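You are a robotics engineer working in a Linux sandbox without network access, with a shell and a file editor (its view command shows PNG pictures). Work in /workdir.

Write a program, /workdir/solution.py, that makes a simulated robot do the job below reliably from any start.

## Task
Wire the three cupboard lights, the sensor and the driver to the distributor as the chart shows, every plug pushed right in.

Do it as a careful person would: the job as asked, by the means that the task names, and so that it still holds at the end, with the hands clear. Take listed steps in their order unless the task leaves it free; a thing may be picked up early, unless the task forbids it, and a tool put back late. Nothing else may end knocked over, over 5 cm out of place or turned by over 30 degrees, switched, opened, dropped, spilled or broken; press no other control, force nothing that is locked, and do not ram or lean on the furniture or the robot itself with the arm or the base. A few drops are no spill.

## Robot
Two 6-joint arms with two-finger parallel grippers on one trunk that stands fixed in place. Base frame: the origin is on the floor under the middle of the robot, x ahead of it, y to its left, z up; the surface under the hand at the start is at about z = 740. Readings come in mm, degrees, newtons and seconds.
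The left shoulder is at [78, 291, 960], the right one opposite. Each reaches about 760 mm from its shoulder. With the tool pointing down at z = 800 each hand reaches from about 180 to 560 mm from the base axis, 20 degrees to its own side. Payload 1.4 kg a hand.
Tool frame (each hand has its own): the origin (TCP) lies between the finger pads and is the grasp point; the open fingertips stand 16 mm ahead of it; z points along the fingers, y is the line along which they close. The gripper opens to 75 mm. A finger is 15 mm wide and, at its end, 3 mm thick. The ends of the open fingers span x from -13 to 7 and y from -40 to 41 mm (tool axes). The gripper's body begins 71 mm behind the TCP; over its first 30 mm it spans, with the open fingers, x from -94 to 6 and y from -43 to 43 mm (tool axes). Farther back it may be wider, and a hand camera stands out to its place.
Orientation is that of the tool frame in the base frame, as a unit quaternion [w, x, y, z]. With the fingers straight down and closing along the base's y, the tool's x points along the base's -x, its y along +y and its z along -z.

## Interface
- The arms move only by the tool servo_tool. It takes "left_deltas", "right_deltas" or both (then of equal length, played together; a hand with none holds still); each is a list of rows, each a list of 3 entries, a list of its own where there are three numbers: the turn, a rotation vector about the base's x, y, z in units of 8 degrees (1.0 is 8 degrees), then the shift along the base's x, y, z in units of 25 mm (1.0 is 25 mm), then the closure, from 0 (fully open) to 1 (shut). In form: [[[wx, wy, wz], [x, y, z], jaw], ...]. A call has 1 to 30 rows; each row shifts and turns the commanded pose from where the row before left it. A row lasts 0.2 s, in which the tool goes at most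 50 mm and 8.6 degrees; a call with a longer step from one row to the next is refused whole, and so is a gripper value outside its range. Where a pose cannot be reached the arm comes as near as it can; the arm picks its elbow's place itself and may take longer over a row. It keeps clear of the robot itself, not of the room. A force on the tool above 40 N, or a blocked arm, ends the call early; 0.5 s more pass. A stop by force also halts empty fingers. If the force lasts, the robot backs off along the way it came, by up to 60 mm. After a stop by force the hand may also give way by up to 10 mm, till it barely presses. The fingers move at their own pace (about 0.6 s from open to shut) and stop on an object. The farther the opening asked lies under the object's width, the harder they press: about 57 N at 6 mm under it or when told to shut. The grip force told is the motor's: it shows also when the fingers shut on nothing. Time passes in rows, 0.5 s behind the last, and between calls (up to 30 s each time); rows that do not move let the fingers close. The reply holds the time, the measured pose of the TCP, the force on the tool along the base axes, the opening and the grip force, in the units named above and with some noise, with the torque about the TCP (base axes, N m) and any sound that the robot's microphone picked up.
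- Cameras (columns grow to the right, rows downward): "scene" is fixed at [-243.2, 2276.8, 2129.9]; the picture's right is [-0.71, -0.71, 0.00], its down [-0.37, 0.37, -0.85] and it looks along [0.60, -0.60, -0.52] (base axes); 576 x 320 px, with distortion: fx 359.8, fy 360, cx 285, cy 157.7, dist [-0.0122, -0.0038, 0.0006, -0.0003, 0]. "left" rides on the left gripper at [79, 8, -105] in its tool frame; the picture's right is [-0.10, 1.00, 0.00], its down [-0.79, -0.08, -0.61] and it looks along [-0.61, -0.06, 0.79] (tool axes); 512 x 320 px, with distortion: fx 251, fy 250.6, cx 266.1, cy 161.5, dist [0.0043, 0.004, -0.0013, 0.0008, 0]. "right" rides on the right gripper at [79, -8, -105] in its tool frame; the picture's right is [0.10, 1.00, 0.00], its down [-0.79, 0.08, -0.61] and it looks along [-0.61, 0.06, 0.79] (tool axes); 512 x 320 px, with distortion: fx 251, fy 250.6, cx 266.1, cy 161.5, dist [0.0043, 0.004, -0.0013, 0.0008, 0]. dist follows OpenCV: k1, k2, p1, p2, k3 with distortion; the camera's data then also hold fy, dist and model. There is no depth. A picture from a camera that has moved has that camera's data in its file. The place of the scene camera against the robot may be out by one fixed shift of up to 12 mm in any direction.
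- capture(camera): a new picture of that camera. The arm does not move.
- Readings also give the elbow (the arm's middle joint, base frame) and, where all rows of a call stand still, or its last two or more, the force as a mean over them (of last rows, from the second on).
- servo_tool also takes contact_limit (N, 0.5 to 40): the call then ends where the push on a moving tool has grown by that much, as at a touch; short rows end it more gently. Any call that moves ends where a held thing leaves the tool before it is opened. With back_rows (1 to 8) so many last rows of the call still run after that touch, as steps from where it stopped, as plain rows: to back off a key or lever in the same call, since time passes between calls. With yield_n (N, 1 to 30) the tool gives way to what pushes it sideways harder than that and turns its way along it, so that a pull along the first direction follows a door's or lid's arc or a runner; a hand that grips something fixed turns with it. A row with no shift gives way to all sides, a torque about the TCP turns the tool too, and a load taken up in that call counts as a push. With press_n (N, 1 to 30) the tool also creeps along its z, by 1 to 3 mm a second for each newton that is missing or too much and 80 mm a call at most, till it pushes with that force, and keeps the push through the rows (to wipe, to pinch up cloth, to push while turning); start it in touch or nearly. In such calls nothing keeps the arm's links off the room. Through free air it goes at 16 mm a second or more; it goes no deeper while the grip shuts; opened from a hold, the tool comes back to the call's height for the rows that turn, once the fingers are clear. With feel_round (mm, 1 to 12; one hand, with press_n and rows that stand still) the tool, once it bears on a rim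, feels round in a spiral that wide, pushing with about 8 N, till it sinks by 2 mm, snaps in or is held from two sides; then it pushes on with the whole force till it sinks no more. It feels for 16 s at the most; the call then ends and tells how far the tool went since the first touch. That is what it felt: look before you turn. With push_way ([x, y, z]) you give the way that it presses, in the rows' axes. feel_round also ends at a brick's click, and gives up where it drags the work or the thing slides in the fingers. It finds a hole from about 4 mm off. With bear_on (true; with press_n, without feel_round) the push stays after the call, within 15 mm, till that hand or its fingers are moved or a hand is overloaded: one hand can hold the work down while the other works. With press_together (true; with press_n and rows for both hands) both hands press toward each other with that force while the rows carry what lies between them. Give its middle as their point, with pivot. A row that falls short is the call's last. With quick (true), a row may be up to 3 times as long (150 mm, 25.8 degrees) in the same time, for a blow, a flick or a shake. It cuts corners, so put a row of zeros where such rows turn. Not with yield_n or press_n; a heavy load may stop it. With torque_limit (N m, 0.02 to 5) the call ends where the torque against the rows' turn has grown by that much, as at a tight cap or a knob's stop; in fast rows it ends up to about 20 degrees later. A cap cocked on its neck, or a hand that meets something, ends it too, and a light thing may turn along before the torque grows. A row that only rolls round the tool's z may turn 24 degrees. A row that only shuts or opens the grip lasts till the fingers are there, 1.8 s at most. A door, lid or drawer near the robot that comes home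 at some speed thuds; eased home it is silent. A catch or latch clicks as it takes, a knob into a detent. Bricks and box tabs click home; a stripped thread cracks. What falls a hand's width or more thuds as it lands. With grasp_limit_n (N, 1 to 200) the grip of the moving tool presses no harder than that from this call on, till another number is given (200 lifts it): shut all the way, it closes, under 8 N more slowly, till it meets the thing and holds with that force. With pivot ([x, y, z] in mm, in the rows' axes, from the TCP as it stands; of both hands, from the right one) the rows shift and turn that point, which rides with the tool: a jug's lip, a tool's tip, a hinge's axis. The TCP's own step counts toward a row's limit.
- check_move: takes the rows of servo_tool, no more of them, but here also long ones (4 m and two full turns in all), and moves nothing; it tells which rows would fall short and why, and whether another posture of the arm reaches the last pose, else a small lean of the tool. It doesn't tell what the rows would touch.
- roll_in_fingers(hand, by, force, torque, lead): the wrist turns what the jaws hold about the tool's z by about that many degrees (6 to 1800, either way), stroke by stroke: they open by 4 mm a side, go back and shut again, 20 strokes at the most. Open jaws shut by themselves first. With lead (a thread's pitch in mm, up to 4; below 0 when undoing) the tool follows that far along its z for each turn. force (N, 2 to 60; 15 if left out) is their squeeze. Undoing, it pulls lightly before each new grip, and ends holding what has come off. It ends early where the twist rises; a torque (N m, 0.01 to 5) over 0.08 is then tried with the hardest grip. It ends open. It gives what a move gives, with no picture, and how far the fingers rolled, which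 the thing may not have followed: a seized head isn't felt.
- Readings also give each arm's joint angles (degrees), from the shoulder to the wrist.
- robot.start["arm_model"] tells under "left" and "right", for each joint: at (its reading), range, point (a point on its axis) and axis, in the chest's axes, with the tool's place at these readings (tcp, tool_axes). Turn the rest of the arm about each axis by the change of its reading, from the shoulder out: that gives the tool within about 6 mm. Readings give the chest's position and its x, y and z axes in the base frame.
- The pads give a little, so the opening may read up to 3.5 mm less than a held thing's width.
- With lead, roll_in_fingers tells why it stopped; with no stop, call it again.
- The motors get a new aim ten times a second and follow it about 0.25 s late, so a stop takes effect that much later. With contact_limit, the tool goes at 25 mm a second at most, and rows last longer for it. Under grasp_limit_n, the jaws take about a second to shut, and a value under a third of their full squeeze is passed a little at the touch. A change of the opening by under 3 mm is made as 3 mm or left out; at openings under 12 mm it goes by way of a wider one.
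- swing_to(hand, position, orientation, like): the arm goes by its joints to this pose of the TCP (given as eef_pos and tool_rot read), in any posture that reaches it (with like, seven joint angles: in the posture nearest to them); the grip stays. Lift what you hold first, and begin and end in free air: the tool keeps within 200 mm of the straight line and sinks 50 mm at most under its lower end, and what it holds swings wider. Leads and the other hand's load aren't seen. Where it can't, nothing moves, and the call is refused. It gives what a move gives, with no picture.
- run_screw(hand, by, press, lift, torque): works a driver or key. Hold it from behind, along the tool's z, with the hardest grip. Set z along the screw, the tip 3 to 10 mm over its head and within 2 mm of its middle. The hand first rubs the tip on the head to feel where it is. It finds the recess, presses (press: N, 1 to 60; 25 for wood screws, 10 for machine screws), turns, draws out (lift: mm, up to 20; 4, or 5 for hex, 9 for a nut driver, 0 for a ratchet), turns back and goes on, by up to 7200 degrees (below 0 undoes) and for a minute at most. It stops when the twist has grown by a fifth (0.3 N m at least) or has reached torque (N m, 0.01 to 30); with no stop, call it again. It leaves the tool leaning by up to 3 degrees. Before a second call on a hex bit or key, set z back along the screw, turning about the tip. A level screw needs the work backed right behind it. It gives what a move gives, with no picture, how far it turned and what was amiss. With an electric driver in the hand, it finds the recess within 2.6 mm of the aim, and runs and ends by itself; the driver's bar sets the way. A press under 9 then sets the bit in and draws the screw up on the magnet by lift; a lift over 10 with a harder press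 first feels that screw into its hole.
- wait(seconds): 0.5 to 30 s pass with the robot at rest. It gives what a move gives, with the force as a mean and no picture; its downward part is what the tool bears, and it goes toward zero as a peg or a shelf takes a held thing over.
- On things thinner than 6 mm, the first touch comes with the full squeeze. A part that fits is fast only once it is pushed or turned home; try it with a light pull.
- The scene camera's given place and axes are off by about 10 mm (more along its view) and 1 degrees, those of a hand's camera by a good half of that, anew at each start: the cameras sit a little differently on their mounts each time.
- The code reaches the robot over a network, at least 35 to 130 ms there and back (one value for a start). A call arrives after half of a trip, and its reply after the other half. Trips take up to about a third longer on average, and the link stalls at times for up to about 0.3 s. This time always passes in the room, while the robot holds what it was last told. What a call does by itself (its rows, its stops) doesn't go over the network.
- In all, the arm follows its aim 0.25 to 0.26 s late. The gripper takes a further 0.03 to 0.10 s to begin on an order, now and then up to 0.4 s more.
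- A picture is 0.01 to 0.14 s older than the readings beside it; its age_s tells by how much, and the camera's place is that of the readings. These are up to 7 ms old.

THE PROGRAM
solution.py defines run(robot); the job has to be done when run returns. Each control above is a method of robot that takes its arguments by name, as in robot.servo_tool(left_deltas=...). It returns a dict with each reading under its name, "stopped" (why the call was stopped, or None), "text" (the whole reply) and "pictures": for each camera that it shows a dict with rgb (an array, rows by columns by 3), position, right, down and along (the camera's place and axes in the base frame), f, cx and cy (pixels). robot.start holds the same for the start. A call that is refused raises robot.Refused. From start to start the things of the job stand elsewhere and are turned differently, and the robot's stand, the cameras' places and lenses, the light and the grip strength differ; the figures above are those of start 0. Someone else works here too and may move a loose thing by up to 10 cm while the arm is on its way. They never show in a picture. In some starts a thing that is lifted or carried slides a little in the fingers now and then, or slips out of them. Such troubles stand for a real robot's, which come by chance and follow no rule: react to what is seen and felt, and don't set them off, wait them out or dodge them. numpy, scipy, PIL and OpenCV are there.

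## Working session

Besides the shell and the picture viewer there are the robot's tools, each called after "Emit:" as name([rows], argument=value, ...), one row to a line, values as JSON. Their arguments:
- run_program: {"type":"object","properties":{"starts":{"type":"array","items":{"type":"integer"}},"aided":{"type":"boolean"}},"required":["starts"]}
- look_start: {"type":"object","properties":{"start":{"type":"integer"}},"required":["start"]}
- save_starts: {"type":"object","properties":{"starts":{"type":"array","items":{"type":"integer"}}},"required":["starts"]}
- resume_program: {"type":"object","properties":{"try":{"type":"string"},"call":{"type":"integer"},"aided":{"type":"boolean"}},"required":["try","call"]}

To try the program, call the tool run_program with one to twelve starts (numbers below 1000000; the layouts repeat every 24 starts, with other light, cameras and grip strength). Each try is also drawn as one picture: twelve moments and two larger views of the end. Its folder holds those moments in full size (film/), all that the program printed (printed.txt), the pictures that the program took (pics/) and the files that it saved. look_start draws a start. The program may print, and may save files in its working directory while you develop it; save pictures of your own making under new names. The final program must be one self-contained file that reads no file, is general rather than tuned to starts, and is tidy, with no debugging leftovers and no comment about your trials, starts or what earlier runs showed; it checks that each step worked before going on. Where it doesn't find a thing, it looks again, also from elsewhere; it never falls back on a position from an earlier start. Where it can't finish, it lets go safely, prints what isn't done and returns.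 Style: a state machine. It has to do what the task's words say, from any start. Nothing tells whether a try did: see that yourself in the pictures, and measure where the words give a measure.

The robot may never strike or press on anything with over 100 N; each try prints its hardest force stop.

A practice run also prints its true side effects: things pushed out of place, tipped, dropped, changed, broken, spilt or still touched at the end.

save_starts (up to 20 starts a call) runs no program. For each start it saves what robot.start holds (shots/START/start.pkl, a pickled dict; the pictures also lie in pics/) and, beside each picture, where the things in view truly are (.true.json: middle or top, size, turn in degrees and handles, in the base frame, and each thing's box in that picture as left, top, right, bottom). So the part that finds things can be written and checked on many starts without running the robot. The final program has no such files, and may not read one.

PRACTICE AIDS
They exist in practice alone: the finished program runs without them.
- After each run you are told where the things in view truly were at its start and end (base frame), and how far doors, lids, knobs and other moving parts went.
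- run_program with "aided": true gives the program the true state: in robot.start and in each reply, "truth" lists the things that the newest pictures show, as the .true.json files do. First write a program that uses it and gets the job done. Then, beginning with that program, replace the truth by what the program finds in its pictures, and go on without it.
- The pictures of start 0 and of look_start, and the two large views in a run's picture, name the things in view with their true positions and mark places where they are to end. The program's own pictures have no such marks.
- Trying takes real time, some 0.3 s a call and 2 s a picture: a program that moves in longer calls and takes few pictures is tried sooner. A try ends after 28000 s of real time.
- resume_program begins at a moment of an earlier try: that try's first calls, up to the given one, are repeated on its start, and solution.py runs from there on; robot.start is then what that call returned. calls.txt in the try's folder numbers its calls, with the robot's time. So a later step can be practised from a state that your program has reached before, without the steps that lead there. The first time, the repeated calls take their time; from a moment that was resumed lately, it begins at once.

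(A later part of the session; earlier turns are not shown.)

```bash
cd /workdir && cat src/z_job.py
```

```text
# ----------------------------------------------------------------------------------------------------------------
# The job
# ----------------------------------------------------------------------------------------------------------------

# Hand poses for the first look round, as (x, y on the arm's own side, z, heading to that side, tilt).
OVERVIEW = ((300, 330, 960, 0, -5), (330, 150, 980, 0, 10), (370, 220, 950, 0, 28), (380, 20, 950, -20, 22),
            (290, 60, 920, -30, 0))
# Near views of the sockets and of the table, as (ahead, to the arm's own side, height, swing, tilt, distance).
SURVEY_SIGHTS = (*[(-65, side, SOCKET_HEIGHT, 0, 30, 183) for side in (260, 130, 0, -100)],
                 (-120, -50, TABLE, -85, 20, 235), (-100, 80, TABLE, -50, 20, 235), (-95, 285, TABLE, 45, 20, 235),
                 (-120, 380, TABLE, 80, 20, 235), (-190, 300, TABLE, 0, 0, 235), (-150, 80, TABLE, 0, 0, 235))
# Views of the chart, as (left, swing, tilt, distance).
CHART_SIGHTS = ((220, 0, 52, 450), (205, 10, 58, 400), (240, -10, 55, 420), (220, 20, 50, 470))
SOCKETS = (*LAMPS, *TERMINALS.values())
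LIFT, CARRY = 24.0, 52.0
FLEX = 0.35  # mm that the hand seems to advance for each newton that it pushes with
# How to try the pin, as (left, up) from the socket and a pitch; one that misses slides down the face.
PROBES = ((0.0, 1.2, 0.0), (0.0, 3.8, 0.0), (0.0, 1.5, 0.0), (2.2, 2.5, 0.0), (-2.2, 2.5, 0.0), (0.0, 1.5, 6.0),
          (0.0, 1.5, -6.0), (0.0, -2.0, 0.0), (0.0, 2.5, 0.0), (0.0, 6.0, 3.0))
# Each push as (N, pitch, yaw): the hand rocks by these angles, and holds less hard, so that a canted pin straightens.
PUSHES = ((4, 0, 0), (7, 0, 0), (10, 3, 0), (13, 4, 0), (16, 5, 0), (16, 4, 2), (19, 4, -2), (22, 5, 0), (25, 3, 0))
STEADY_PUSH, PUSHING_GRIP, FULL_GRIP = 10.0, 27.0, 200.0  # N; harder pushes come as pulses
PULLS = (0.0, 5.0, 9.0, 13.0)
SEATED = 4.5  # a plug that is seen farther out of its socket than this is pushed again
ASKEW = 18.0  # a plug that is pitched by more than this in the fingers is laid down and taken anew
SURE_PAIRING = 25.0
DETOUR = 5.0  # a direct plan that costs more than this is weighed against laying the plug down first
MOST_SETBACKS, MOST_RESEATS, MOST_STATES = 30, 4, 700
UNUSABLE = (ValueError, IndexError, cv2.error)  # what comes of fitting something to a picture that does not show it


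class State(enum.Enum):
    SURVEY = "find the board and calibrate the arms"
    CHART = "read the chart"
    SCAN = "find the loose plugs"
    CHOOSE = "choose the next plug"
    INSPECT = "look closely at the plug"
    DRAW = "draw the plug away from the board"
    TUG = "bring the plug out by its cable"
    PICK = "pick up the plug"
    LAY = "lay the plug down"
    GAUGE = "see how the plug sits in the fingers"
    INSERT = "plug it in"
    VERIFY = "check the sockets"
    RESEAT = "push a plug home again"
    RECOVER = "let go and get clear"
    FINISH = "withdraw"
    DONE = "done"


class Job:
    """The state machine: each state's method does its step, checks it and returns the next state."""

    def __init__(self, robot):
        self.rig = Rig(robot)
        self.arms = self.rig.arms
        self.views = [View(robot.start["pictures"][arm.hand], arm) for arm in self.arms]
        self.board = self.wiring = self.table = None
        self.step = self.end = self.plan = self.grip = self.held = None
        self.is_due, self.opening = False, OPEN_GAP
        self.setbacks = self.doubts = 0

    def run(self, state=State.SURVEY):
        for count in itertools.count():
            note("==", state.name)  #DBG
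            try:
                state = getattr(self, state.name.lower())()
            except (Trouble, *UNUSABLE) as trouble:
                print(f"Could not {state.value}: {trouble}.")
                note("TROUBLE", state.name, trouble if isinstance(trouble, Trouble) else _tb.format_exc())  #DBG
                self.setbacks += 1
                state = (State.DONE if state is State.FINISH else State.FINISH if self.setbacks > MOST_SETBACKS + 2
                         else State.RECOVER)
            if state is State.DONE:
                return self.report()
            if state in (State.CHOOSE, State.VERIFY) and count > MOST_STATES:
                state = State.FINISH

    def report(self):
        if not self.wiring:
            print("Not done: nothing is wired.")
            return
        undone = ", ".join(end.colour for end in self.wiring.ends if end.socket is None or not end.snapped)
        print(f"Not done: these plugs are not right in: {undone}." if undone else "Done: all nine plugs are in.")

    # Looking

    def behold(self, ahead, left, height, swing, tilt, distance, arms=None):
        """A view of a place in the board's frame, by the arm on that side if it can, or None."""
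        point = self.board.place(ahead, left, height)
        arms = arms or sorted(self.arms, key=lambda arm: -arm.side * point[1])
        return self.rig.behold(arms, point, self.board.heading + swing, tilt, distance)

    def vary(self, spread):
        """An offset that differs after each setback, so that a second look comes from elsewhere."""
        return spread * math.sin(2.4 * (self.setbacks + self.doubts))

    def look_round(self, arm):
        """Views of the table with open fingers, from which the camera's mount is found."""
        arm.set_gap(FULL_GAP)
        views = []
        for x, y, z, heading, tilt in OVERVIEW:
            self.rig.reach(arm, vec(x + self.vary(20.0), arm.side * (y + self.vary(40.0)), z),
                           tool_axes(arm.side * heading + self.vary(12.0), tilt))
            views.append(self.rig.look(arm))
        groups = [views] + [list(group) for group in itertools.combinations(views, 2)]
        if arm.eye is arm.told_eye and not any(find_mount(arm, group) for group in groups):
            raise Trouble(f"the {arm.hand} fingertips do not stand out in the pictures")
        return views

    def survey(self):
        views = self.views[:2] + [view for arm in self.arms for view in self.look_round(arm)]
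        survey = Survey(self.arms)
        for view in views:
            view.update()
            survey.add(view)
        survey.fit()
        self.board, likeness = Board.find(views)
        note("board", self.board.origin, self.board.heading, likeness)  #DBG
        if likeness < 0.4:
            raise Trouble("the board is not in sight")
        for arm in self.arms[::-1]:
            arm.set_gap(0.0)
            for ahead, left, height, swing, tilt, distance in SURVEY_SIGHTS:
                view = self.behold(ahead, 30.0 + arm.side * left, height, arm.side * swing, tilt, distance, [arm])
                if view:
                    views.append(view)
                    survey.add(view)
        agreeing = survey.fit()
        sighted = self.board.refine(views, SOCKETS)
        note("survey", agreeing, sighted, *[arm.model for arm in self.arms])  #DBG
        if min(agreeing) < 150 or sighted < 8:
            raise Trouble("too few marks and sockets are seen")
        self.views = views
        return State.CHART

    def chart(self):
        readings = []
        for arm in self.arms:
            arm.set_gap(FULL_GAP)
        for left, swing, tilt, distance in CHART_SIGHTS:
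            view = self.behold(195.0, left + self.vary(40.0), TABLE + 110.0, swing + self.vary(8.0), tilt, distance)
            reading = view and read_chart(view, self.board, self.views)
            note("chart", reading)  #DBG
            if reading and reading in readings:
                self.wiring, self.views = Wiring(self.board, reading), []
                return State.SCAN
            readings.append(reading)
        raise Trouble("no two readings agree")

    def scan(self):
        spots = [(-65, 370), (-180, 370), (-180, 160), (-65, 160), (-65, -50), (-180, -50), (-180, -260), (-65, -260)]
        for arm in self.arms:
            arm.set_gap(0.0)
        views = [self.behold(ahead + self.vary(15.0), left + self.vary(35.0), TABLE, self.vary(15.0), 0.0, 235.0)
                 for ahead, left in (spots[::-1] if self.arms[0] in self.rig.parked else spots)]
        self.table = Scan([view for view in views if view], self.board)
        self.wiring.update(self.table, lambda end: self.way_out(end) == math.inf)
        return State.CHOOSE

    # Deciding

    def choose(self):
        if not self.wiring.loose():
            return State.VERIFY
        steps, margin = self.wiring.steps()
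        note("margin", margin, self.wiring.misfit[np.triu_indices(6, 1)].round())  #DBG
        if (margin < SURE_PAIRING or not all(step.end.in_sight for step in steps)) and self.doubts < 2:
            self.doubts += 1
            return State.SCAN
        self.step = next((step for step in steps if self.wiring.is_in_the_way(step, steps[0])), steps[0])
        self.end, self.is_due = self.step.end, self.step is steps[0]
        if not self.end.plug:
            self.end.plug = Plug(self.end.colour, self.board.place(-25.0, self.step.socket, TABLE), self.board.axes)
        self.make_plan()
        return State.TUG if self.plan.grip.hold.action == "TUG" else State.INSPECT

    def planner(self, plug):
        end, board = self.end, self.board
        loose = [other.plug for other in self.wiring.loose() if other is not end and other.in_sight]
        seated = [seat(board, other.colour, other.socket) for other in self.wiring.seated() if other is not end]
        return Planner(self.arms, board, self.step, plug, loose, seated)

    def other_end(self):
        """The plug at the other end of the chosen lead, if it is known, and whether it is fixed there."""
        other = self.step.other
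        if other is None:
            return seat(self.board, RED, DRIVER, out=-2 * HALF_LENGTH - TAIL), True
        if other.socket is not None:
            return seat(self.board, other.colour, other.socket), True
        return other.plug if other.in_sight else None, False

    def places(self, planner, stow):
        """Where the chosen plug could be laid down, given where the other end of its lead is."""
        (other, taut), arches = self.other_end(), set(itertools.chain(*self.wiring.circuits)) - {self.step.socket}
        anchor = (self.board.place(-45.0, self.step.other_socket, TABLE) if taut
                  else other.place(-HALF_LENGTH - TAIL) if other else None)
        return planner.places(self.table, anchor, taut, arches, stow)

    def make_plan(self, sure=True):
        end, planner = self.end, self.planner(self.end.plug)
        self.plan = cheapest([planner.direct()] if self.is_due and sure else [])
        if self.plan.cost > DETOUR:
            grips = list(planner.grips())
            detour = planner.detour(grips, self.places(planner, stow=end.colour != WHITE and not self.is_due))
            self.plan = detour if detour.cost + 1.0 < self.plan.cost else self.plan
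            hardship = cheapest(grips).cost if self.plan else math.inf
            if hardship > END_TO_END.cost:
                pull = cheapest([*planner.drawings(), *planner.tugs(self.table, *self.other_end())])
                self.plan = pull if pull.cost < hardship else self.plan
        if not self.plan:
            raise Trouble(f"no hand can take the {end.colour} plug")
        p, g = self.plan, self.plan.grip  #DBG
        note("plan", end.colour, self.board.local(end.plug.centre)[:2].round(), round(end.plug.heading), "to", self.step.socket, g.arm.hand, "cost", round(p.cost, 1), "z", g.tool[:, 2], "rev" * int(g.tool[1, 1] < 0), g.hold.action, "along", round(g.hold.along), "roll", p.lean[1], "goal", p.goal and (self.board.local(p.goal.centre)[:2].round().tolist(), round(p.goal.heading)))  #DBG

    def look_closely(self):
        """Renews the chosen plug's pose from a near view by the arm that is to handle it, if need be from the sides."""
        end, grip, sightings = self.end, self.plan.grip, []
        for arm in self.arms:
            arm.set_gap(OPEN_GAP)
        heading = heading_of(grip.pose(end.plug)[1][:, 1]) - 90.0
        for swing, tilt, handicap in ((0.0, 3.0, 0.0), (55.0, 15.0, 2.5), (-55.0, 15.0, 2.5)):
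            sight = end.plug.centre, heading + swing, tilt, 205.0
            view = self.rig.behold([grip.arm], *sight) or self.rig.behold(self.arms, *sight)
            near = [plug for plug in (Scan([view], self.board).plugs(end.colour, end.plug.centre, 45.0) if view else [])
                    if plug.fit > 0.8 * LEAST_FIT[end.colour] and norm(plug.centre - end.plug.centre) < 30.0]
            note("inspect", [((p.centre - end.plug.centre) @ end.plug.axes, round(wrap(p.heading - end.plug.heading), 1), round(float(p.fit), 2), round(float(p.surety), 2)) for p in near])  #DBG
            sightings += [(0.5 * norm(plug.centre - end.plug.centre) - 10.0 * plug.fit + handicap, plug)
                          for plug in near]
            if any(plug.fit > 1.5 * LEAST_FIT[end.colour] for plug in near):
                break
        if not sightings:
            end.mistrust(grip)
            raise Trouble(f"the {end.colour} plug is not where it was")
        end.see(min(sightings, key=lambda sighting: sighting[0])[1])

    def inspect(self):
        self.look_closely()
        self.make_plan(sure=self.end.plug.surety > 0.6 or self.end.handled > 2)
        return State[self.plan.grip.hold.action]

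    # Handling

    def close_on(self, gap=0.0):
        """Sets the open fingers about the chosen plug as planned, and closes them to this gap."""
        rig, grip, plug = self.rig, self.plan.grip, self.end.plug
        arm, (tcp, tool) = grip.arm, grip.pose(plug)
        self.end.mistrust(grip)
        self.opening = max(grip.hold.gap, OPEN_GAP)
        arm.set_gap(grip.hold.gap)
        rig.reach(arm, tcp + 19.0 * UP, tool)
        rig.move(arm, (tcp + 13.0 * UP, tool), speed=5.0)
        rig.settle(arm, tcp + 13.0 * UP, tool, (1.8, 1.0, 2.5), plug.axes)
        rig.move(arm, (tcp, tool), speed=3.5)
        note("down", (arm.true_pose()[0] - tcp) @ plug.axes, arm.force)  #DBG
        if arm.true_pose()[0][2] < tcp[2] + 6.0 or arm.force[2] < 3.0:
            rig.settle(arm, tcp, tool, (3.0, 2.0, 0.9), plug.axes, nudges=3)
        if arm.true_pose()[0][2] > tcp[2] + 3.5:
            raise Trouble("something lies under the fingers")
        rig.grip(arm, gap)
        note("shut", (arm.true_pose()[0] - tcp) @ plug.axes, np.degrees(rotvec_of(arm.true_pose()[1] @ tool.T)), arm.gap, arm.force)  #DBG

    def take_hold(self):
        grip = self.plan.grip
        if not grip.is_holding():
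            raise Trouble("the fingers did not close on the plug alone")
        self.grip = self.held = grip.closed(*grip.arm.true_pose(), self.end.plug)

    def draw(self):
        end, arm = self.end, self.plan.grip.arm
        self.close_on(2 * HALF_LENGTH - 4.0)
        at, rot = arm.true_pose()
        self.rig.tow(arm, (at + self.plan.goal.centre - end.plug.centre + 3.0 * UP, rot), speed=5.0)
        note("drawn", arm.gap, arm.force)  #DBG
        if arm.gap < 2 * HALF_LENGTH - 2.5:
            raise Trouble("the fingers did not keep it")
        end.plug.centre = self.plan.goal.centre
        self.let_go(arm)
        return State.CHOOSE

    def tug(self):
        """Pulls at the cable; the next scan shows whether the plug has come along."""
        end, arm = self.end, self.plan.grip.arm
        self.close_on()
        if arm.gap > 9.0:
            raise Trouble("the fingers did not close on the cable alone")
        (at, rot), pull = arm.true_pose(), self.plan.goal.centre - end.plug.centre
        self.rig.tow(arm, (at + 0.1 * pull + 6.0 * UP, rot), (at + pull + 10.0 * UP, rot), speed=8.0)
        end.plug.centre = end.plug.centre + 0.7 * pull
        self.let_go(arm)
        return State.SCAN

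    def pick(self):
        self.close_on()
        self.take_hold()
        self.lift()
        self.end.failures.clear()
        self.end.handled += 1
        return State.LAY if self.plan.goal else State.GAUGE

    def lift(self):
        """Raises the held plug, drawing it back from under whatever may lie on its nose and away from the board."""
        arm, plug = self.grip.arm, self.grip.below(self.end.plug)
        at, rot = arm.true_pose()
        shift = -18.0 * level(plug.heading)
        shift -= max(0.0, self.board.local(plug.centre + shift)[0] + 35.0) * self.board.axes[:, 0]
        shift *= arm.strain(at + shift + LIFT * UP, rot) < math.inf
        self.rig.tow(arm, (at + 0.2 * shift + 7.0 * UP, rot), (at + shift + LIFT * UP, rot), speed=9.0)
        self.grip.check()

    def put_down(self, grip, goal):
        arm = grip.arm
        tcp, tool = grip.pose(goal)
        at, rot = arm.true_pose()
        over = tcp + LIFT * UP - 25.0 * level(goal.heading)
        rise = min(norm(over - at) / 4.0, CARRY - LIFT) * UP
        self.rig.tow(arm, (at + rise, rot), (over + rise, tool), (over, tool), speed=15.0)
        grip.check()
        self.rig.move(arm, (tcp + 6.0 * UP, tool), (tcp - 0.5 * UP, tool), speed=6.0)
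        self.end.plug = grip.below(self.end.plug)
        self.let_go(arm)

    def let_go(self, arm):
        """Opens the fingers and raises them so high that a cable which hangs on one of them slides off."""
        self.grip = None
        self.rig.grip(arm, max(arm.gap, self.opening))
        at, rot = arm.true_pose()
        height = next((z for z in (CRUISE + 70.0, CRUISE + 35.0) if arm.strain(vec(at[:2], z), rot) < math.inf), CRUISE)
        if at[2] < height - 10.0:
            self.rig.move(arm, (vec(at[:2], height), rot), speed=14.0)

    def lay(self):
        self.put_down(self.grip, self.plan.goal)
        return State.CHOOSE if self.is_due else State.SCAN

    # Plugging in

    def gauge(self):
        rig, end, grip = self.rig, self.end, self.grip
        toward = math.copysign(1.0, self.step.other_socket - self.step.socket)
        upright = 8.0 - math.degrees(math.atan2(grip.tool[0, 2], -grip.tool[2, 2]))
        poses = [grip.pose(seat(self.board, end.colour, self.step.socket + toward * left, SOCKET_HEIGHT + up, 95.0,
                                (upright + pitch, self.plan.lean[1])))
                 for pitch in (0.0, 12.0) for left, up in ((35, 20), (10, 10), (-15, 20), (-40, 10))]
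        poses = [pose for pose in poses if grip.arm.strain(*pose) < math.inf][:2]
        if not poses:
            raise Trouble("the hand cannot show it to its camera")
        at, rot = grip.arm.true_pose()
        views = []
        for way in ([(at + (CARRY - LIFT) * UP, rot), poses[0]], poses[-1:]):
            rig.tow(grip.arm, *way, speed=15.0)
            grip.check()
            views.append(rig.look(grip.arm))
        pitch, shift = sit_in_hand(views, self.board, grip, end.colour)
        if abs(pitch) > ASKEW and end.handled < 5:
            raise Trouble("it hangs askew in the fingers")
        self.held = grip.tipped(pitch, shift)
        return State.INSERT

    def line_up(self, out, left=0.0, up=0.0):
        """The hand's pose with the held plug so far out of its socket, and so far off the socket's axis."""
        plug = seat(self.board, self.end.colour, self.step.socket + left, SOCKET_HEIGHT + up, out, self.plan.lean)
        return self.held.pose(plug)

    def insert(self):
        rig, end, arm, pin = self.rig, self.end, self.held.arm, PIN[self.end.colour]
        *probe, pitch = PROBES[end.misses % len(PROBES)]
        planner = self.planner(end.plug)
        self.plan = next(filter(None, (planner.way_in(self.held, pitch + skew) for skew in (0, -4, 4, -8, 8))), None)
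        if not self.plan:
            raise Trouble("it sits askew in the fingers")
        rig.tow(arm, self.line_up(60.0, 26.0 * arm.side, 24.0), self.line_up(32.0, 26.0 * arm.side, 16.0), speed=12.0)
        offset = self.socket_offset(rig.look(arm)) + probe
        rig.move(arm, self.line_up(pin + 18.0, offset[0], 12.0), self.line_up(pin + 10.0, *offset), speed=10.0)
        rig.move(arm, self.line_up(pin + 5.0, *offset), speed=3.0)
        rig.settle(arm, *self.line_up(pin + 5.0, *offset), (1.8, 0.5, 0.5), self.board.axes,
                   self.held.point(HALF_LENGTH + pin), nudges=8)
        self.held.check()
        note("probe", probe, self.plan.lean)  #DBG
        return self.drive_home(offset)

    def drive_home(self, offset):
        """Pushes the plug in and lets go of it if it snaps home or sticks; else draws it back for another try."""
        end = self.end
        if self.push(offset):
            end.snapped, end.reseats = True, 0
        if end.snapped or not self.draw_back():
            end.socket, end.step, self.doubts = self.step.socket, self.step, 0
            self.let_go(self.held.arm)
            return State.SCAN if end.snapped and self.wiring.loose() else State.VERIFY
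        end.socket, end.misses = None, end.misses + 1
        if end.misses % 2 == 0:
            raise Trouble("the plug does not go home")
        return State.GAUGE

    def way_left(self, offset, force=0.0):
        """How far the held plug seems to be from home, as (out, left, up), while the hand pushes with this force."""
        (at, rot), (tcp, tool) = self.held.arm.true_pose(), self.line_up(0.0, *offset)
        tip = self.held.point(HALF_LENGTH + PIN[self.end.colour])
        return (at + rot @ tip - tcp - tool @ tip) @ self.board.axes * [-1, 1, 1] + [FLEX * force, 0, 0]

    def socket_offset(self, view):
        """How far (left, up) the open sockets near the plug's own are seen from where they are reckoned to be."""
        filled = [end.socket for end in self.wiring.ends]
        near = [left for left in SOCKETS if left not in filled and abs(left - self.step.socket) < 100.0]
        sightings = self.board.sightings(view, near, 4.0)
        note("offsets", [(left, (seen - [left, SOCKET_HEIGHT]).round(1)) for left, seen in sightings])  #DBG
        weights = [1.0 / (1.0 + abs(left - self.step.socket) / 30.0) for left, _ in sightings]
        return sum((weight * (seen - [left, SOCKET_HEIGHT]) for weight, (left, seen) in zip(weights, sightings)),
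                   np.zeros(2)) / (0.25 + sum(weights))

    def push(self, offset):
        """Feeds the pin into the socket and pushes ever harder until the plug snaps home. Tells whether it did."""
        rig, arm = self.rig, self.held.arm
        tcp, tool = self.line_up(0.0, *offset)
        tip, ahead = self.held.point(HALF_LENGTH + PIN[self.end.colour]), self.board.axes[:, 0]
        rig.heard, steady, stopped = "", 1.5, None
        rig.squeeze(arm, PUSHING_GRIP)
        rig.move(arm, (tcp, tool), speed=2.0)
        for force, pitch, yaw in PUSHES:
            out, *aside = self.way_left(offset, 0.0 if stopped else steady)
            note("  push", steady, self.way_left(offset, 0.0 if stopped else steady), arm.force, rig.heard)  #DBG
            astray = out < -5.0 or norm(aside) > 6.5 or (out > 14.0 and force > STEADY_PUSH)
            if "snap" in rig.heard or astray or "force" in str(stopped):
                break
            note("  shove", force)  #DBG
            steady, rock = min(force, STEADY_PUSH), turn(self.board.axes @ np.radians([0.0, pitch, yaw]))
            peak, one_way, other_way = [rig.loaded(arm, spin @ tool, tip, force * ahead)
                                        for spin in (np.eye(3), rock, rock.T)]
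            pulse = [peak, one_way, peak, other_way, peak] if pitch else []
            stopped = rig.ramp(arm, *pulse, *[rig.loaded(arm, tool, tip, steady * ahead)] * 2)
        rig.ramp(arm, rig.loaded(arm, tool, tip, 0.0 * ahead), pace=4.0)
        rig.squeeze(arm, FULL_GRIP)
        note("  eased", self.way_left(offset), arm.force, arm.gap, rig.heard)  #DBG
        return "snap" in rig.heard

    def draw_back(self):
        """Pulls the held plug back from its socket, harder if it sticks. Tells whether it came."""
        rig, arm, back = self.rig, self.held.arm, -self.board.axes[:, 0]
        (at, rot), tool, tip = arm.true_pose(), self.line_up(0.0)[1], self.held.point(HALF_LENGTH)
        start = at + rot @ tip
        rig.move(arm, (at + 20.0 * back, rot), speed=4.0)
        for force in PULLS:
            if force:
                rig.ramp(arm, *[rig.loaded(arm, tool, tip, force * back)] * 2)
            at, rot = arm.true_pose()
            note("  pull", force, (at + rot @ tip - start) @ self.board.axes, arm.force)  #DBG
            if (at + rot @ tip - start) @ back > 8.0 + FLEX * force:
                return True
        rig.ramp(arm, rig.loaded(arm, tool, tip, 0.0 * back), pace=4.0)
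        return False

    def way_out(self, end):
        """How far a plug is seen to stand out of its socket; if it seems to, the middle one of three looks counts."""
        outs = []
        for swing, tilt in ((0.0, 0.0), (25.0, -8.0), (-25.0, 4.0)):
            view = self.behold(-27.0, end.socket, SOCKET_HEIGHT, swing + self.vary(8.0), tilt, 180.0)
            outs += [sit_in_socket(view, self.board, end.colour, end.socket)] if view else []
            if outs and outs[0] <= SEATED:
                break
        return np.median(outs) if outs else 0.0

    def verify(self):
        for arm in self.arms:
            arm.set_gap(0.0)
        for end in sorted(self.wiring.seated(), key=lambda end: (end.snapped, -end.socket)):
            if end.reseats < (int(not self.wiring.loose()) if end.snapped else MOST_RESEATS):
                out = self.way_out(end)
                if out > SEATED or not end.snapped:
                    end.plug = seat(self.board, end.colour, end.socket, out=min(out, 8.0))
                    self.end, self.step = end, end.step
                    return State.RESEAT
        return State.SCAN if self.wiring.loose() else State.FINISH

    def reseat(self):
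        end = self.end
        end.reseats += 1
        self.plan = cheapest(self.planner(end.plug).entries[BODY_HOLDS[0]])
        if not self.plan:
            raise Trouble("no hand can reach it")
        end.plug.axes = frame(self.board.heading, *self.plan.lean)
        self.close_on()
        if self.plan.grip.arm.gap < 9.0:
            self.wiring.unseat(end)
        self.take_hold()
        return self.drive_home(np.zeros(2))

    # Ending

    def recover(self):
        grip, self.grip = self.grip, None
        if grip and grip.is_holding():
            self.lay_aside(grip)
        for arm in self.arms:
            if arm not in self.rig.parked:
                self.let_go(arm)
        if self.setbacks > MOST_SETBACKS:
            return State.FINISH
        return State.SCAN if self.wiring else State.CHART if len(self.views) > 2 else State.SURVEY

    def lay_aside(self, grip):
        """Draws the held plug back from the board and lays it on a clear spot, unless it lies on the table already."""
        at, rot = grip.arm.true_pose()
        if (at + rot @ grip.point(0.0))[2] > TABLE + 12.0:
            back = min(LAID + 5.0 - self.board.local(grip.below(self.end.plug).centre)[0], 0.0)
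            self.rig.follow(grip.arm, self.rig.path(grip.arm, [(at + back * self.board.axes[:, 0], rot)], 5.0))
            grip.check()
            planner = self.planner(grip.below(self.end.plug))
            plan = planner.detour([Plan(0.0, grip)], self.places(planner, stow=False))
            self.put_down(grip, plan.goal or planner.plug)

    def finish(self):
        for arm in self.arms:
            self.rig.park(arm)
        return State.DONE


def run(robot):
    Job(robot).run()
```

```bash
cd /workdir && cat src/g_leads.py
```

```text
# ----------------------------------------------------------------------------------------------------------------
# Plugs and leads on the table. A plug's frame: the middle of its body, x along the pin
# ----------------------------------------------------------------------------------------------------------------

COLOURS = WHITE, BLACK, RED = ("white", "black", "red")
HALF_LENGTH, HALF_WIDTH, TAIL, CABLE_RADIUS = 13.0, 6.5, 10.0, 1.75
PIN = {WHITE: 10.0, BLACK: 15.0, RED: 10.0}
CABLE = {WHITE: 430.0, BLACK: 265.0, RED: 245.0}  # from tail to tail, or to the driver
WORST_MISFIT = 70.0
GREEN = np.float32([-0.2, 1.0, -0.8])
TABLE_FRONT, TABLE_RIGHT, TABLE_LEFT = -248.0, -440.0, 505.0
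BODY = np.array(list(itertools.product((-HALF_LENGTH, HALF_LENGTH), *[(-HALF_WIDTH, HALF_WIDTH)] * 2)))


class Plug:
    """A plug and how it lies; fit tells how clearly it was seen, and surety how clearly which end has the pin."""

    def __init__(self, colour, centre, axes, fit=0.0, surety=0.0):
        self.colour, self.centre, self.axes, self.fit, self.surety = colour, vec(centre), axes, fit, surety

    def reversed(self):
        return Plug(self.colour, self.centre, self.axes * [-1, -1, 1], self.fit, -self.surety)

    @property
    def heading(self):
        return heading_of(self.axes[:, 0])

    def place(self, along, left=0.0, up=0.0):
        return self.centre + np.stack(np.broadcast_arrays(along, left, up), -1) @ self.axes.T
    def __repr__(self):  #DBG
        return f"<{self.colour} {self.centre.round(1)} h{self.heading:.0f} f{self.fit:.2f} s{self.surety:.2f}>"  #DBG


def on_table(local, margin=0.0):
    """Whether these places, in the board's frame, lie on the free part of the table."""
    ahead, left = local[..., 0], local[..., 1]
    plate = (ahead > PLATE[0] - margin) & (left > PLATE[1] - margin) & (left < PLATE[2] + margin)
    return ((ahead > TABLE_FRONT + margin) & (ahead < BACK_WALL - margin) & (left > TABLE_RIGHT + margin)
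            & (left < TABLE_LEFT - margin) & ~plate)


def relief_of(view, board):
    """Each pixel's colour against that of the table around it, and for each paint how far to trust the pixel."""
    colour = np.log(blur(view.rgb.astype(np.float32), 0.6) + 3.0)
    small = cv2.resize(colour, None, fx=0.25, fy=0.25, interpolation=cv2.INTER_AREA)
    pixels = 4.0 * np.indices(small.shape[:2])[::-1].reshape(2, -1).T + 1.5

    def free(height, margin):
        places = view.on_plane(pixels, UP * (TABLE + height))
        inside = on_table(board.local(places), margin) & ((places - view.eye) @ view.axes[:, 2] > 0)
        return inside.reshape(small.shape[:2]).astype(np.float32)

    table = free(0.0, 3.0) * shrink(view.open_mask(), 4)[2::4, 2::4]
    if table.sum() < 30:
        return np.zeros_like(colour), 0.0
    ground = np.broadcast_to(np.median(small[table > 0], 0), small.shape)
    for spread, sigma in ((0.3, 8.0), (0.16, 4.0), (0.12, 3.0)):
        apart = small - ground
        weight = table * np.exp(-(apart ** 2).mean(2) / spread ** 2 - ((apart @ GREEN) / 0.1) ** 2)
        ground = (blur(small * weight[..., None], sigma) + 0.02 * ground) / (blur(weight, sigma) + 0.02)[..., None]
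    low, high = free(0.0, 0.0), free(2 * HALF_WIDTH + 1.0, 0.0)
    ground, trust = [cv2.resize(image, view.rgb.shape[1::-1], interpolation=cv2.INTER_LINEAR)
                     for image in (ground, np.dstack([np.maximum(low, high), low, np.maximum(low, high)]))]
    return colour - ground, trust


def greyness(relief):
    """1 for what lacks the table's green. A shadow is as green as the table, which tells it from a black plug."""
    return np.clip(-blur(relief @ GREEN, 0.6) / 0.17, -0.2, 1.1)


def paints(view, board):
    """How white, black and red each pixel is against the table around it, in three channels of about 0 to 1."""
    relief, trust = relief_of(view, board)
    light, red = relief.mean(2), np.clip((relief[..., 0] - relief[..., 1:].mean(2) - 0.3) / 0.7, 0.0, 1.0)
    grey = greyness(relief) * np.clip(1.0 - 3.0 * red, 0.0, 1.0)
    dark = np.clip((-light - 0.1) / 0.3, 0.0, 1.0)
    white = (1.0 - dark) * (0.4 * grey + 0.6 * np.clip(light / 0.45, -0.2, 1.1) * (red < 0.2))
    black = 0.75 * grey * dark + 0.3 * np.clip((-light - 0.3) / 0.6, 0.0, 1.0) * (red < 0.2)
    return bridged(np.float32(np.dstack([white, black, red]) * (0.4 + 0.6 * trust)))


def bridged(paint):
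    """The paints with each of them carried on under the cables of other colours that lie across it."""
    own = np.maximum(paint, 0.0)
    cover = np.clip(cv2.dilate(own.sum(2, keepdims=True) - own, disc(1)) / 0.5, 0.0, 1.0)
    return paint + cover * (cv2.morphologyEx(paint, cv2.MORPH_CLOSE, disc(6)) - paint)


def before_plate(view, board, paint):
    """The paints with what lies before the plate's grey front judged against that front, where it faces the camera."""
    if board.local(view.eye)[0] > PLATE[0] - 10.0:
        return paint
    light = blur(view.log.mean(2), 0.6)
    front = Grid(board.place(PLATE[0], PLATE[2], PLATE_TOP), -UP, -board.axes[:, 1], (20, int(PLATE[2] - PLATE[1])))
    shades, seen = view.sample(front.points(), light)
    ground = np.ma.median(np.ma.array(shades, mask=~seen), 1, keepdims=True).filled(0.0)
    for spread in (0.3, 0.2, 0.15):
        weight = seen * np.exp(-((shades - ground) / spread) ** 2)
        total, weight = ndimage.gaussian_filter1d([shades * weight, weight], 20.0)
        ground = np.float32((total + 0.02 * ground) / (weight + 0.02))
    places = view.on_plane(np.indices(light.shape)[::-1].reshape(2, -1).T, front.origin, board.axes[:, 0])
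    rows, columns = [each.reshape(light.shape) for each in front.cell(places)]
    light -= lookup(ground, columns, rows)
    red = paint[..., 2]
    own = np.dstack([np.clip(light / 0.5, 0.0, 1.0), np.clip((-light - 0.08) / 0.35, 0.0, 1.0) * (red < 0.2), red])
    rays = ((places - view.eye) @ board.axes[:, :2]).reshape(light.shape + (2,))
    share = np.clip(np.minimum(rows, PLATE_TOP - TABLE + 1.0 - rows), 0.0, 1.0)
    share *= (columns > 0) * (columns < front.shape[1]) * np.clip((rays[..., 0] / norm(rays, 2) - 0.5) / 0.25, 0.0, 1.0)
    return np.float32(paint + share[..., None] * (own - paint))


def plug_fit(view, image, centres, axes, margin):
    """How well plugs in these poses fit one channel of a view's paints, and what share of each one is in view."""
    eye = np.einsum("nij,ni->nj", axes, view.eye - centres)

    def shade(points):
        values, seen = view.sample(centres[:, None] + np.einsum("nij,pj->npi", axes, points), image)
        return values, seen.astype(np.float32)

    def step(points, normal):
        (inner, seen), (outer, seen_too) = shade(points - margin * normal), shade(points + margin * normal)
        return ((inner - outer) * seen * seen_too).sum(1) / np.maximum((seen * seen_too).sum(1), 0.5 * len(points))

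    top, seen = shade(np.array([(x, y, HALF_WIDTH) for x in np.linspace(-10, 10, 5) for y in (-4, 0, 4)]))
    top = np.minimum(top, 1.0)
    mean = (top * seen).sum(1) / np.maximum(seen.sum(1), 1.0)
    fit = solid = 0.4 * mean + 0.6 * np.sort(np.where(seen > 0, top, mean[:, None]), 1)[:, :7].mean(1)
    for axis, sign in itertools.product((0, 1), (-1, 1)):
        normal, half = sign * np.eye(3)[axis], BODY[-1, axis]
        spots = np.linspace(-11, 11, 7) if axis else (-5.0, -3.5, 3.5, 5.0)
        edge = half * normal + np.outer(spots, np.eye(3)[1 - axis])
        shown = np.clip((eye @ normal - half) / np.maximum(eye[:, 2], 1.0) * HALF_WIDTH / margin, 0.0, 1.0)
        upper, lower = step(edge + HALF_WIDTH * UP, normal), step(edge - (HALF_WIDTH - 1.0) * UP, normal)
        fit = fit + (0.4 if axis else 0.3) * (np.maximum(upper, -0.1) + shown * np.maximum(lower, 0.0))
    return fit * np.clip(0.4 + 1.1 * solid, 0.4, 1.0), seen.mean(1)


def tail_fit(view, image, plug):
    """How clearly a view shows a tail with a cable behind this plug: from about -1 (none) to 1."""
    eye = (view.eye - plug.centre) @ plug.axes

    def shade(along, left, up):
        values, seen = view.sample(plug.place(along, left, up), image)
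        hidden = along + (eye[0] - along) * (HALF_WIDTH - up) / (eye[2] - up) > -HALF_LENGTH - 1.5
        return (np.clip(values / 0.8, 0.0, 1.0) - 0.5) * (seen & ~(hidden & (eye[0] > along)))

    flanks = shade(np.array([-15.5, -18.0, -20.5]), np.array([[-2.3], [2.3]]), 1.0).mean()
    swing, bend, run = np.meshgrid(np.arange(-24, 25, 6), np.arange(-2.4, 2.5, 0.4), np.arange(2, 40, 4), indexing="ij")
    arcs = -HALF_LENGTH - TAIL - 4.0 * np.exp(1j * np.radians(swing + bend * run)).cumsum(2)
    cable = np.average(shade(arcs.real, arcs.imag, np.maximum(-0.2 * run, -4.5)), 2, 50.0 - run).max()
    return 0.8 * flanks + 1.2 * cable


class Scan:
    """What some views of the table show of the plugs and leads."""

    def __init__(self, views, board):
        self.views, self.board = views, board
        self.paints = {view: before_plate(view, board, paints(view, board)) for view in views}

    def picture(self, grid):
        """The paints on a raster, and how well each cell is seen."""
        return mosaic(self.views, grid.points(), self.paints.get)

    def litter(self):
        grid = self.board.plan(0.0, TABLE_LEFT, TABLE + 3.0, (130, 475), 2.0)
        return grid, np.clip(self.picture(grid)[0].max(2) - 0.25, 0.0, 1.0)

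    def clutter(self, points):
        """How much of any paint lies at these places of the table, as a mean."""
        grid, litter = self.litter
        return lookup(litter, *grid.cell(points)[::-1]).mean()

    def witnesses(self, colour, point):
        """The views that see a point best, each with its weight and its paint of a colour."""
        rated = [(view.sample(point)[1] * (view.eye[2] - TABLE) / norm(view.eye - point) ** 2, view)
                 for view in self.views]
        return [(quality ** 2, view, np.ascontiguousarray(self.paints[view][..., COLOURS.index(colour)]))
                for quality, view in sorted(rated, key=lambda pair: -pair[0])[:3] if quality > 0]

    def fits(self, colour, centres, axes, margin):
        total, weights = np.zeros(len(centres)), 1e-30
        for weight, view, image in self.witnesses(colour, centres.mean(0)):
            fit, share = plug_fit(view, image, centres, axes, margin)
            weight *= share.mean() ** 4 + 1e-3
            total, weights = total + weight * fit, weights + weight
        return total / weights

    def tail(self, plug):
        """How clearly the views show a tail with a cable behind this plug, or 0 if none of them can tell."""
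        witnesses = self.witnesses(plug.colour, plug.place(-HALF_LENGTH))
        return (sum(weight * tail_fit(view, image, plug) for weight, view, image in witnesses)
                / (1e-30 + sum(weight for weight, _, _ in witnesses)))

    def orient(self, plug):
        """The plug, turned round if the cable is seen at its other end."""
        plug.surety = self.tail(plug) - self.tail(plug.reversed())
        return plug if plug.surety > 0 else plug.reversed()

    def search(self, plug, reach, step, turns, margin):
        """The best of the poses around that of a plug."""
        shifts = np.arange(-reach, reach + 0.01, step)
        centres = plug.place(*np.meshgrid(shifts, shifts)).reshape(-1, 3)
        axes = np.array([frame(plug.heading + angle) for angle in turns])
        centres, axes = np.repeat(centres, len(axes), 0), np.tile(axes, (len(centres), 1, 1))
        fits = self.fits(plug.colour, centres, axes, margin)
        return Plug(plug.colour, centres[fits.argmax()], axes[fits.argmax()], fits.max())

    def sharpen(self, plug):
        plug = self.search(plug, 3.0, 1.0, np.arange(-12, 13, 4), 1.6)
        return self.search(plug, 1.0, 0.5, np.arange(-3, 4, 1.5), 1.2)

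    def plugs(self, colour, around=None, reach=None):
        """All that may be plugs of a colour, the clearest first."""
        if around is None:
            grid = self.board.plan(60, TABLE_LEFT, TABLE + 11.0, (215, 630), 1.5)
        else:
            grid = Grid(vec(around[:2] + reach, TABLE + 11.0), (-1, 0, 0), (0, -1, 0), (int(reach / 0.75),) * 2, 1.5)
        picture, quality = self.picture(grid)
        inside = on_table(self.board.local(grid.points()), -4.0) & (quality > 0.2)
        paint = np.clip(picture[..., COLOURS.index(colour)], 0, 1) * inside
        solid = blur(cv2.morphologyEx(paint, cv2.MORPH_OPEN, disc(2)), 4.0)
        peaks = np.argwhere((solid == cv2.dilate(solid, disc(5))) & (solid > 0.12))
        found = []
        for row, column in sorted(peaks, key=lambda peak: -solid[tuple(peak)])[:16]:
            plug = Plug(colour, vec(grid.place(row, column)[:2], TABLE + HALF_WIDTH), np.eye(3))
            found.append(self.sharpen(self.search(plug, 7.5, 2.5, np.arange(0, 180, 15), 2.4)))
        distinct = []
        for plug in sorted(found, key=lambda each: -each.fit):
            local = self.board.local(plug.centre)
            margin = 2.0 if local[0] < 15.0 else 30.0
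            if on_table(local, margin) and not any(overlap(plug, other) for other in distinct):
                distinct.append(self.orient(plug))
        return distinct

    def gaps(self, colour):
        """A raster of the table, and how much each cell lacks of a colour's paint: from 0 to 1."""
        grid = self.board.plan(20.0, TABLE_LEFT, TABLE + 3.0, (290, 945))
        picture, quality = self.picture(grid)
        paint = blur(picture[..., COLOURS.index(colour)], 0.7)
        return grid, np.where(quality > 0.2, 1.0 - np.clip(paint / 0.7, 0.0, 1.0), 0.6).astype(np.float32)

    def cable(self, plug):
        """Places where a plug's cable is clearly seen, each as a plug that lies there along the cable."""
        grid, gaps = self.gaps(plug.colour)
        ways = np.exp(1j * np.radians(np.arange(0.0, 180.0, 10.0)))
        cells = np.argwhere(gaps < 0.4) @ [1.0, 1j]
        if plug.colour == WHITE:
            traces = [trace(gaps, *tail_cell(grid, plug), length) for length in range(18, 170, 24)]
            cells = np.array([ends[costs.argmin()] for ends, _, costs in traces])
        strips = cells[:, None, None, None] + ways[:, None, None] * (np.arange(-9.0, 10.0, 3.0) + [[-6j], [0j], [6j]])
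        shades = lookup(gaps, strips.imag, strips.real).mean(3)
        clarity = shades[..., ::2].min(2) - shades[..., 1]
        spots = []
        for k in (-clarity.max(1)).argsort():
            centre, way = vec(grid.place(cells[k].real, cells[k].imag)[:2], plug.centre[2]), ways[clarity[k].argmax()]
            if clarity[k].max() > 0.4 and all(norm(spot.centre - centre) > 14.0 for spot in spots):
                heading = heading_of(way.real * grid.down + way.imag * grid.right)
                spots.append(Plug(plug.colour, centre, frame(heading), clarity[k].max()))
        note("   cable", [(self.board.local(s.centre)[:2].round().tolist(), round(s.heading), round(float(s.fit), 1)) for s in spots])  #DBG
        return spots

    def misfits(self, plugs):
        """For each two of these white plugs, how badly a white cable of the right length fits between their tails."""
        grid, gaps = self.gaps(WHITE)
        tails, ways = np.transpose([tail_cell(grid, plug) for plug in plugs])
        costs = np.empty((len(plugs), len(plugs)))
        for k, (tail, way) in enumerate(zip(tails, ways)):
            ends, courses, cost = trace(gaps, tail, way, CABLE[WHITE])
            miss = (ends[:, None] - tails) / ways
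            costs[k] = (cost[:, None] + (miss.real / 3.0) ** 2 + (miss.imag / 2.0) ** 2
                        + (np.angle(-courses[:, None] / ways, deg=True) / 15.0) ** 2).min(0)
        return np.minimum(0.5 * (costs + costs.T), WORST_MISFIT)


def tail_cell(grid, plug):
    """Where on a raster the cable leaves a plug, and in which direction, as complex numbers."""
    start, further = [complex(*grid.cell(plug.place(-HALF_LENGTH - TAIL - behind))) for behind in (0.0, 1.0)]
    return start, further - start


def trace(gaps, start, way, length):
    """The ends, last directions and costs of the smooth lines of that length that keep best off the gaps.

    Places and directions are complex numbers: row + i * column.
    """
    count, bends = round(length / 6.0), np.array([-24.0, -12.0, -4.0, 0.0, 4.0, 12.0, 24.0])
    ends, ways, costs = np.array([start]), np.array([way]), np.zeros(1)
    for _ in range(count):
        ways = ways[:, None] * np.exp(1j * np.radians(bends))
        middles, ends = [(ends[:, None] + ways * part * length / count).ravel() for part in (0.5, 1.0)]
        lacking = sum(lookup(gaps, places.imag, places.real) for places in (middles, ends))
        costs = (costs[:, None] + (bends / 22.0) ** 2).ravel() + lacking
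        ways, order = ways.ravel(), costs.argsort()
        cells = vec(1.0, 1e3, 1e6) @ np.round([ends.real / 2.0, ends.imag / 3.0, np.angle(ways, deg=True) / 10.0])
        keep = order[np.sort(np.unique(cells[order], return_index=True)[1])[:1500]]
        ends, ways, costs = ends[keep], ways[keep], costs[keep]
    return ends, ways, costs


def overlap(plug, other):
    axis, other_axis = [each.place(np.linspace(-11, 11, 6)) for each in (plug, other)]
    return norm(axis[:, None, :2] - other_axis[:, :2], 2).min() < 8.0
```

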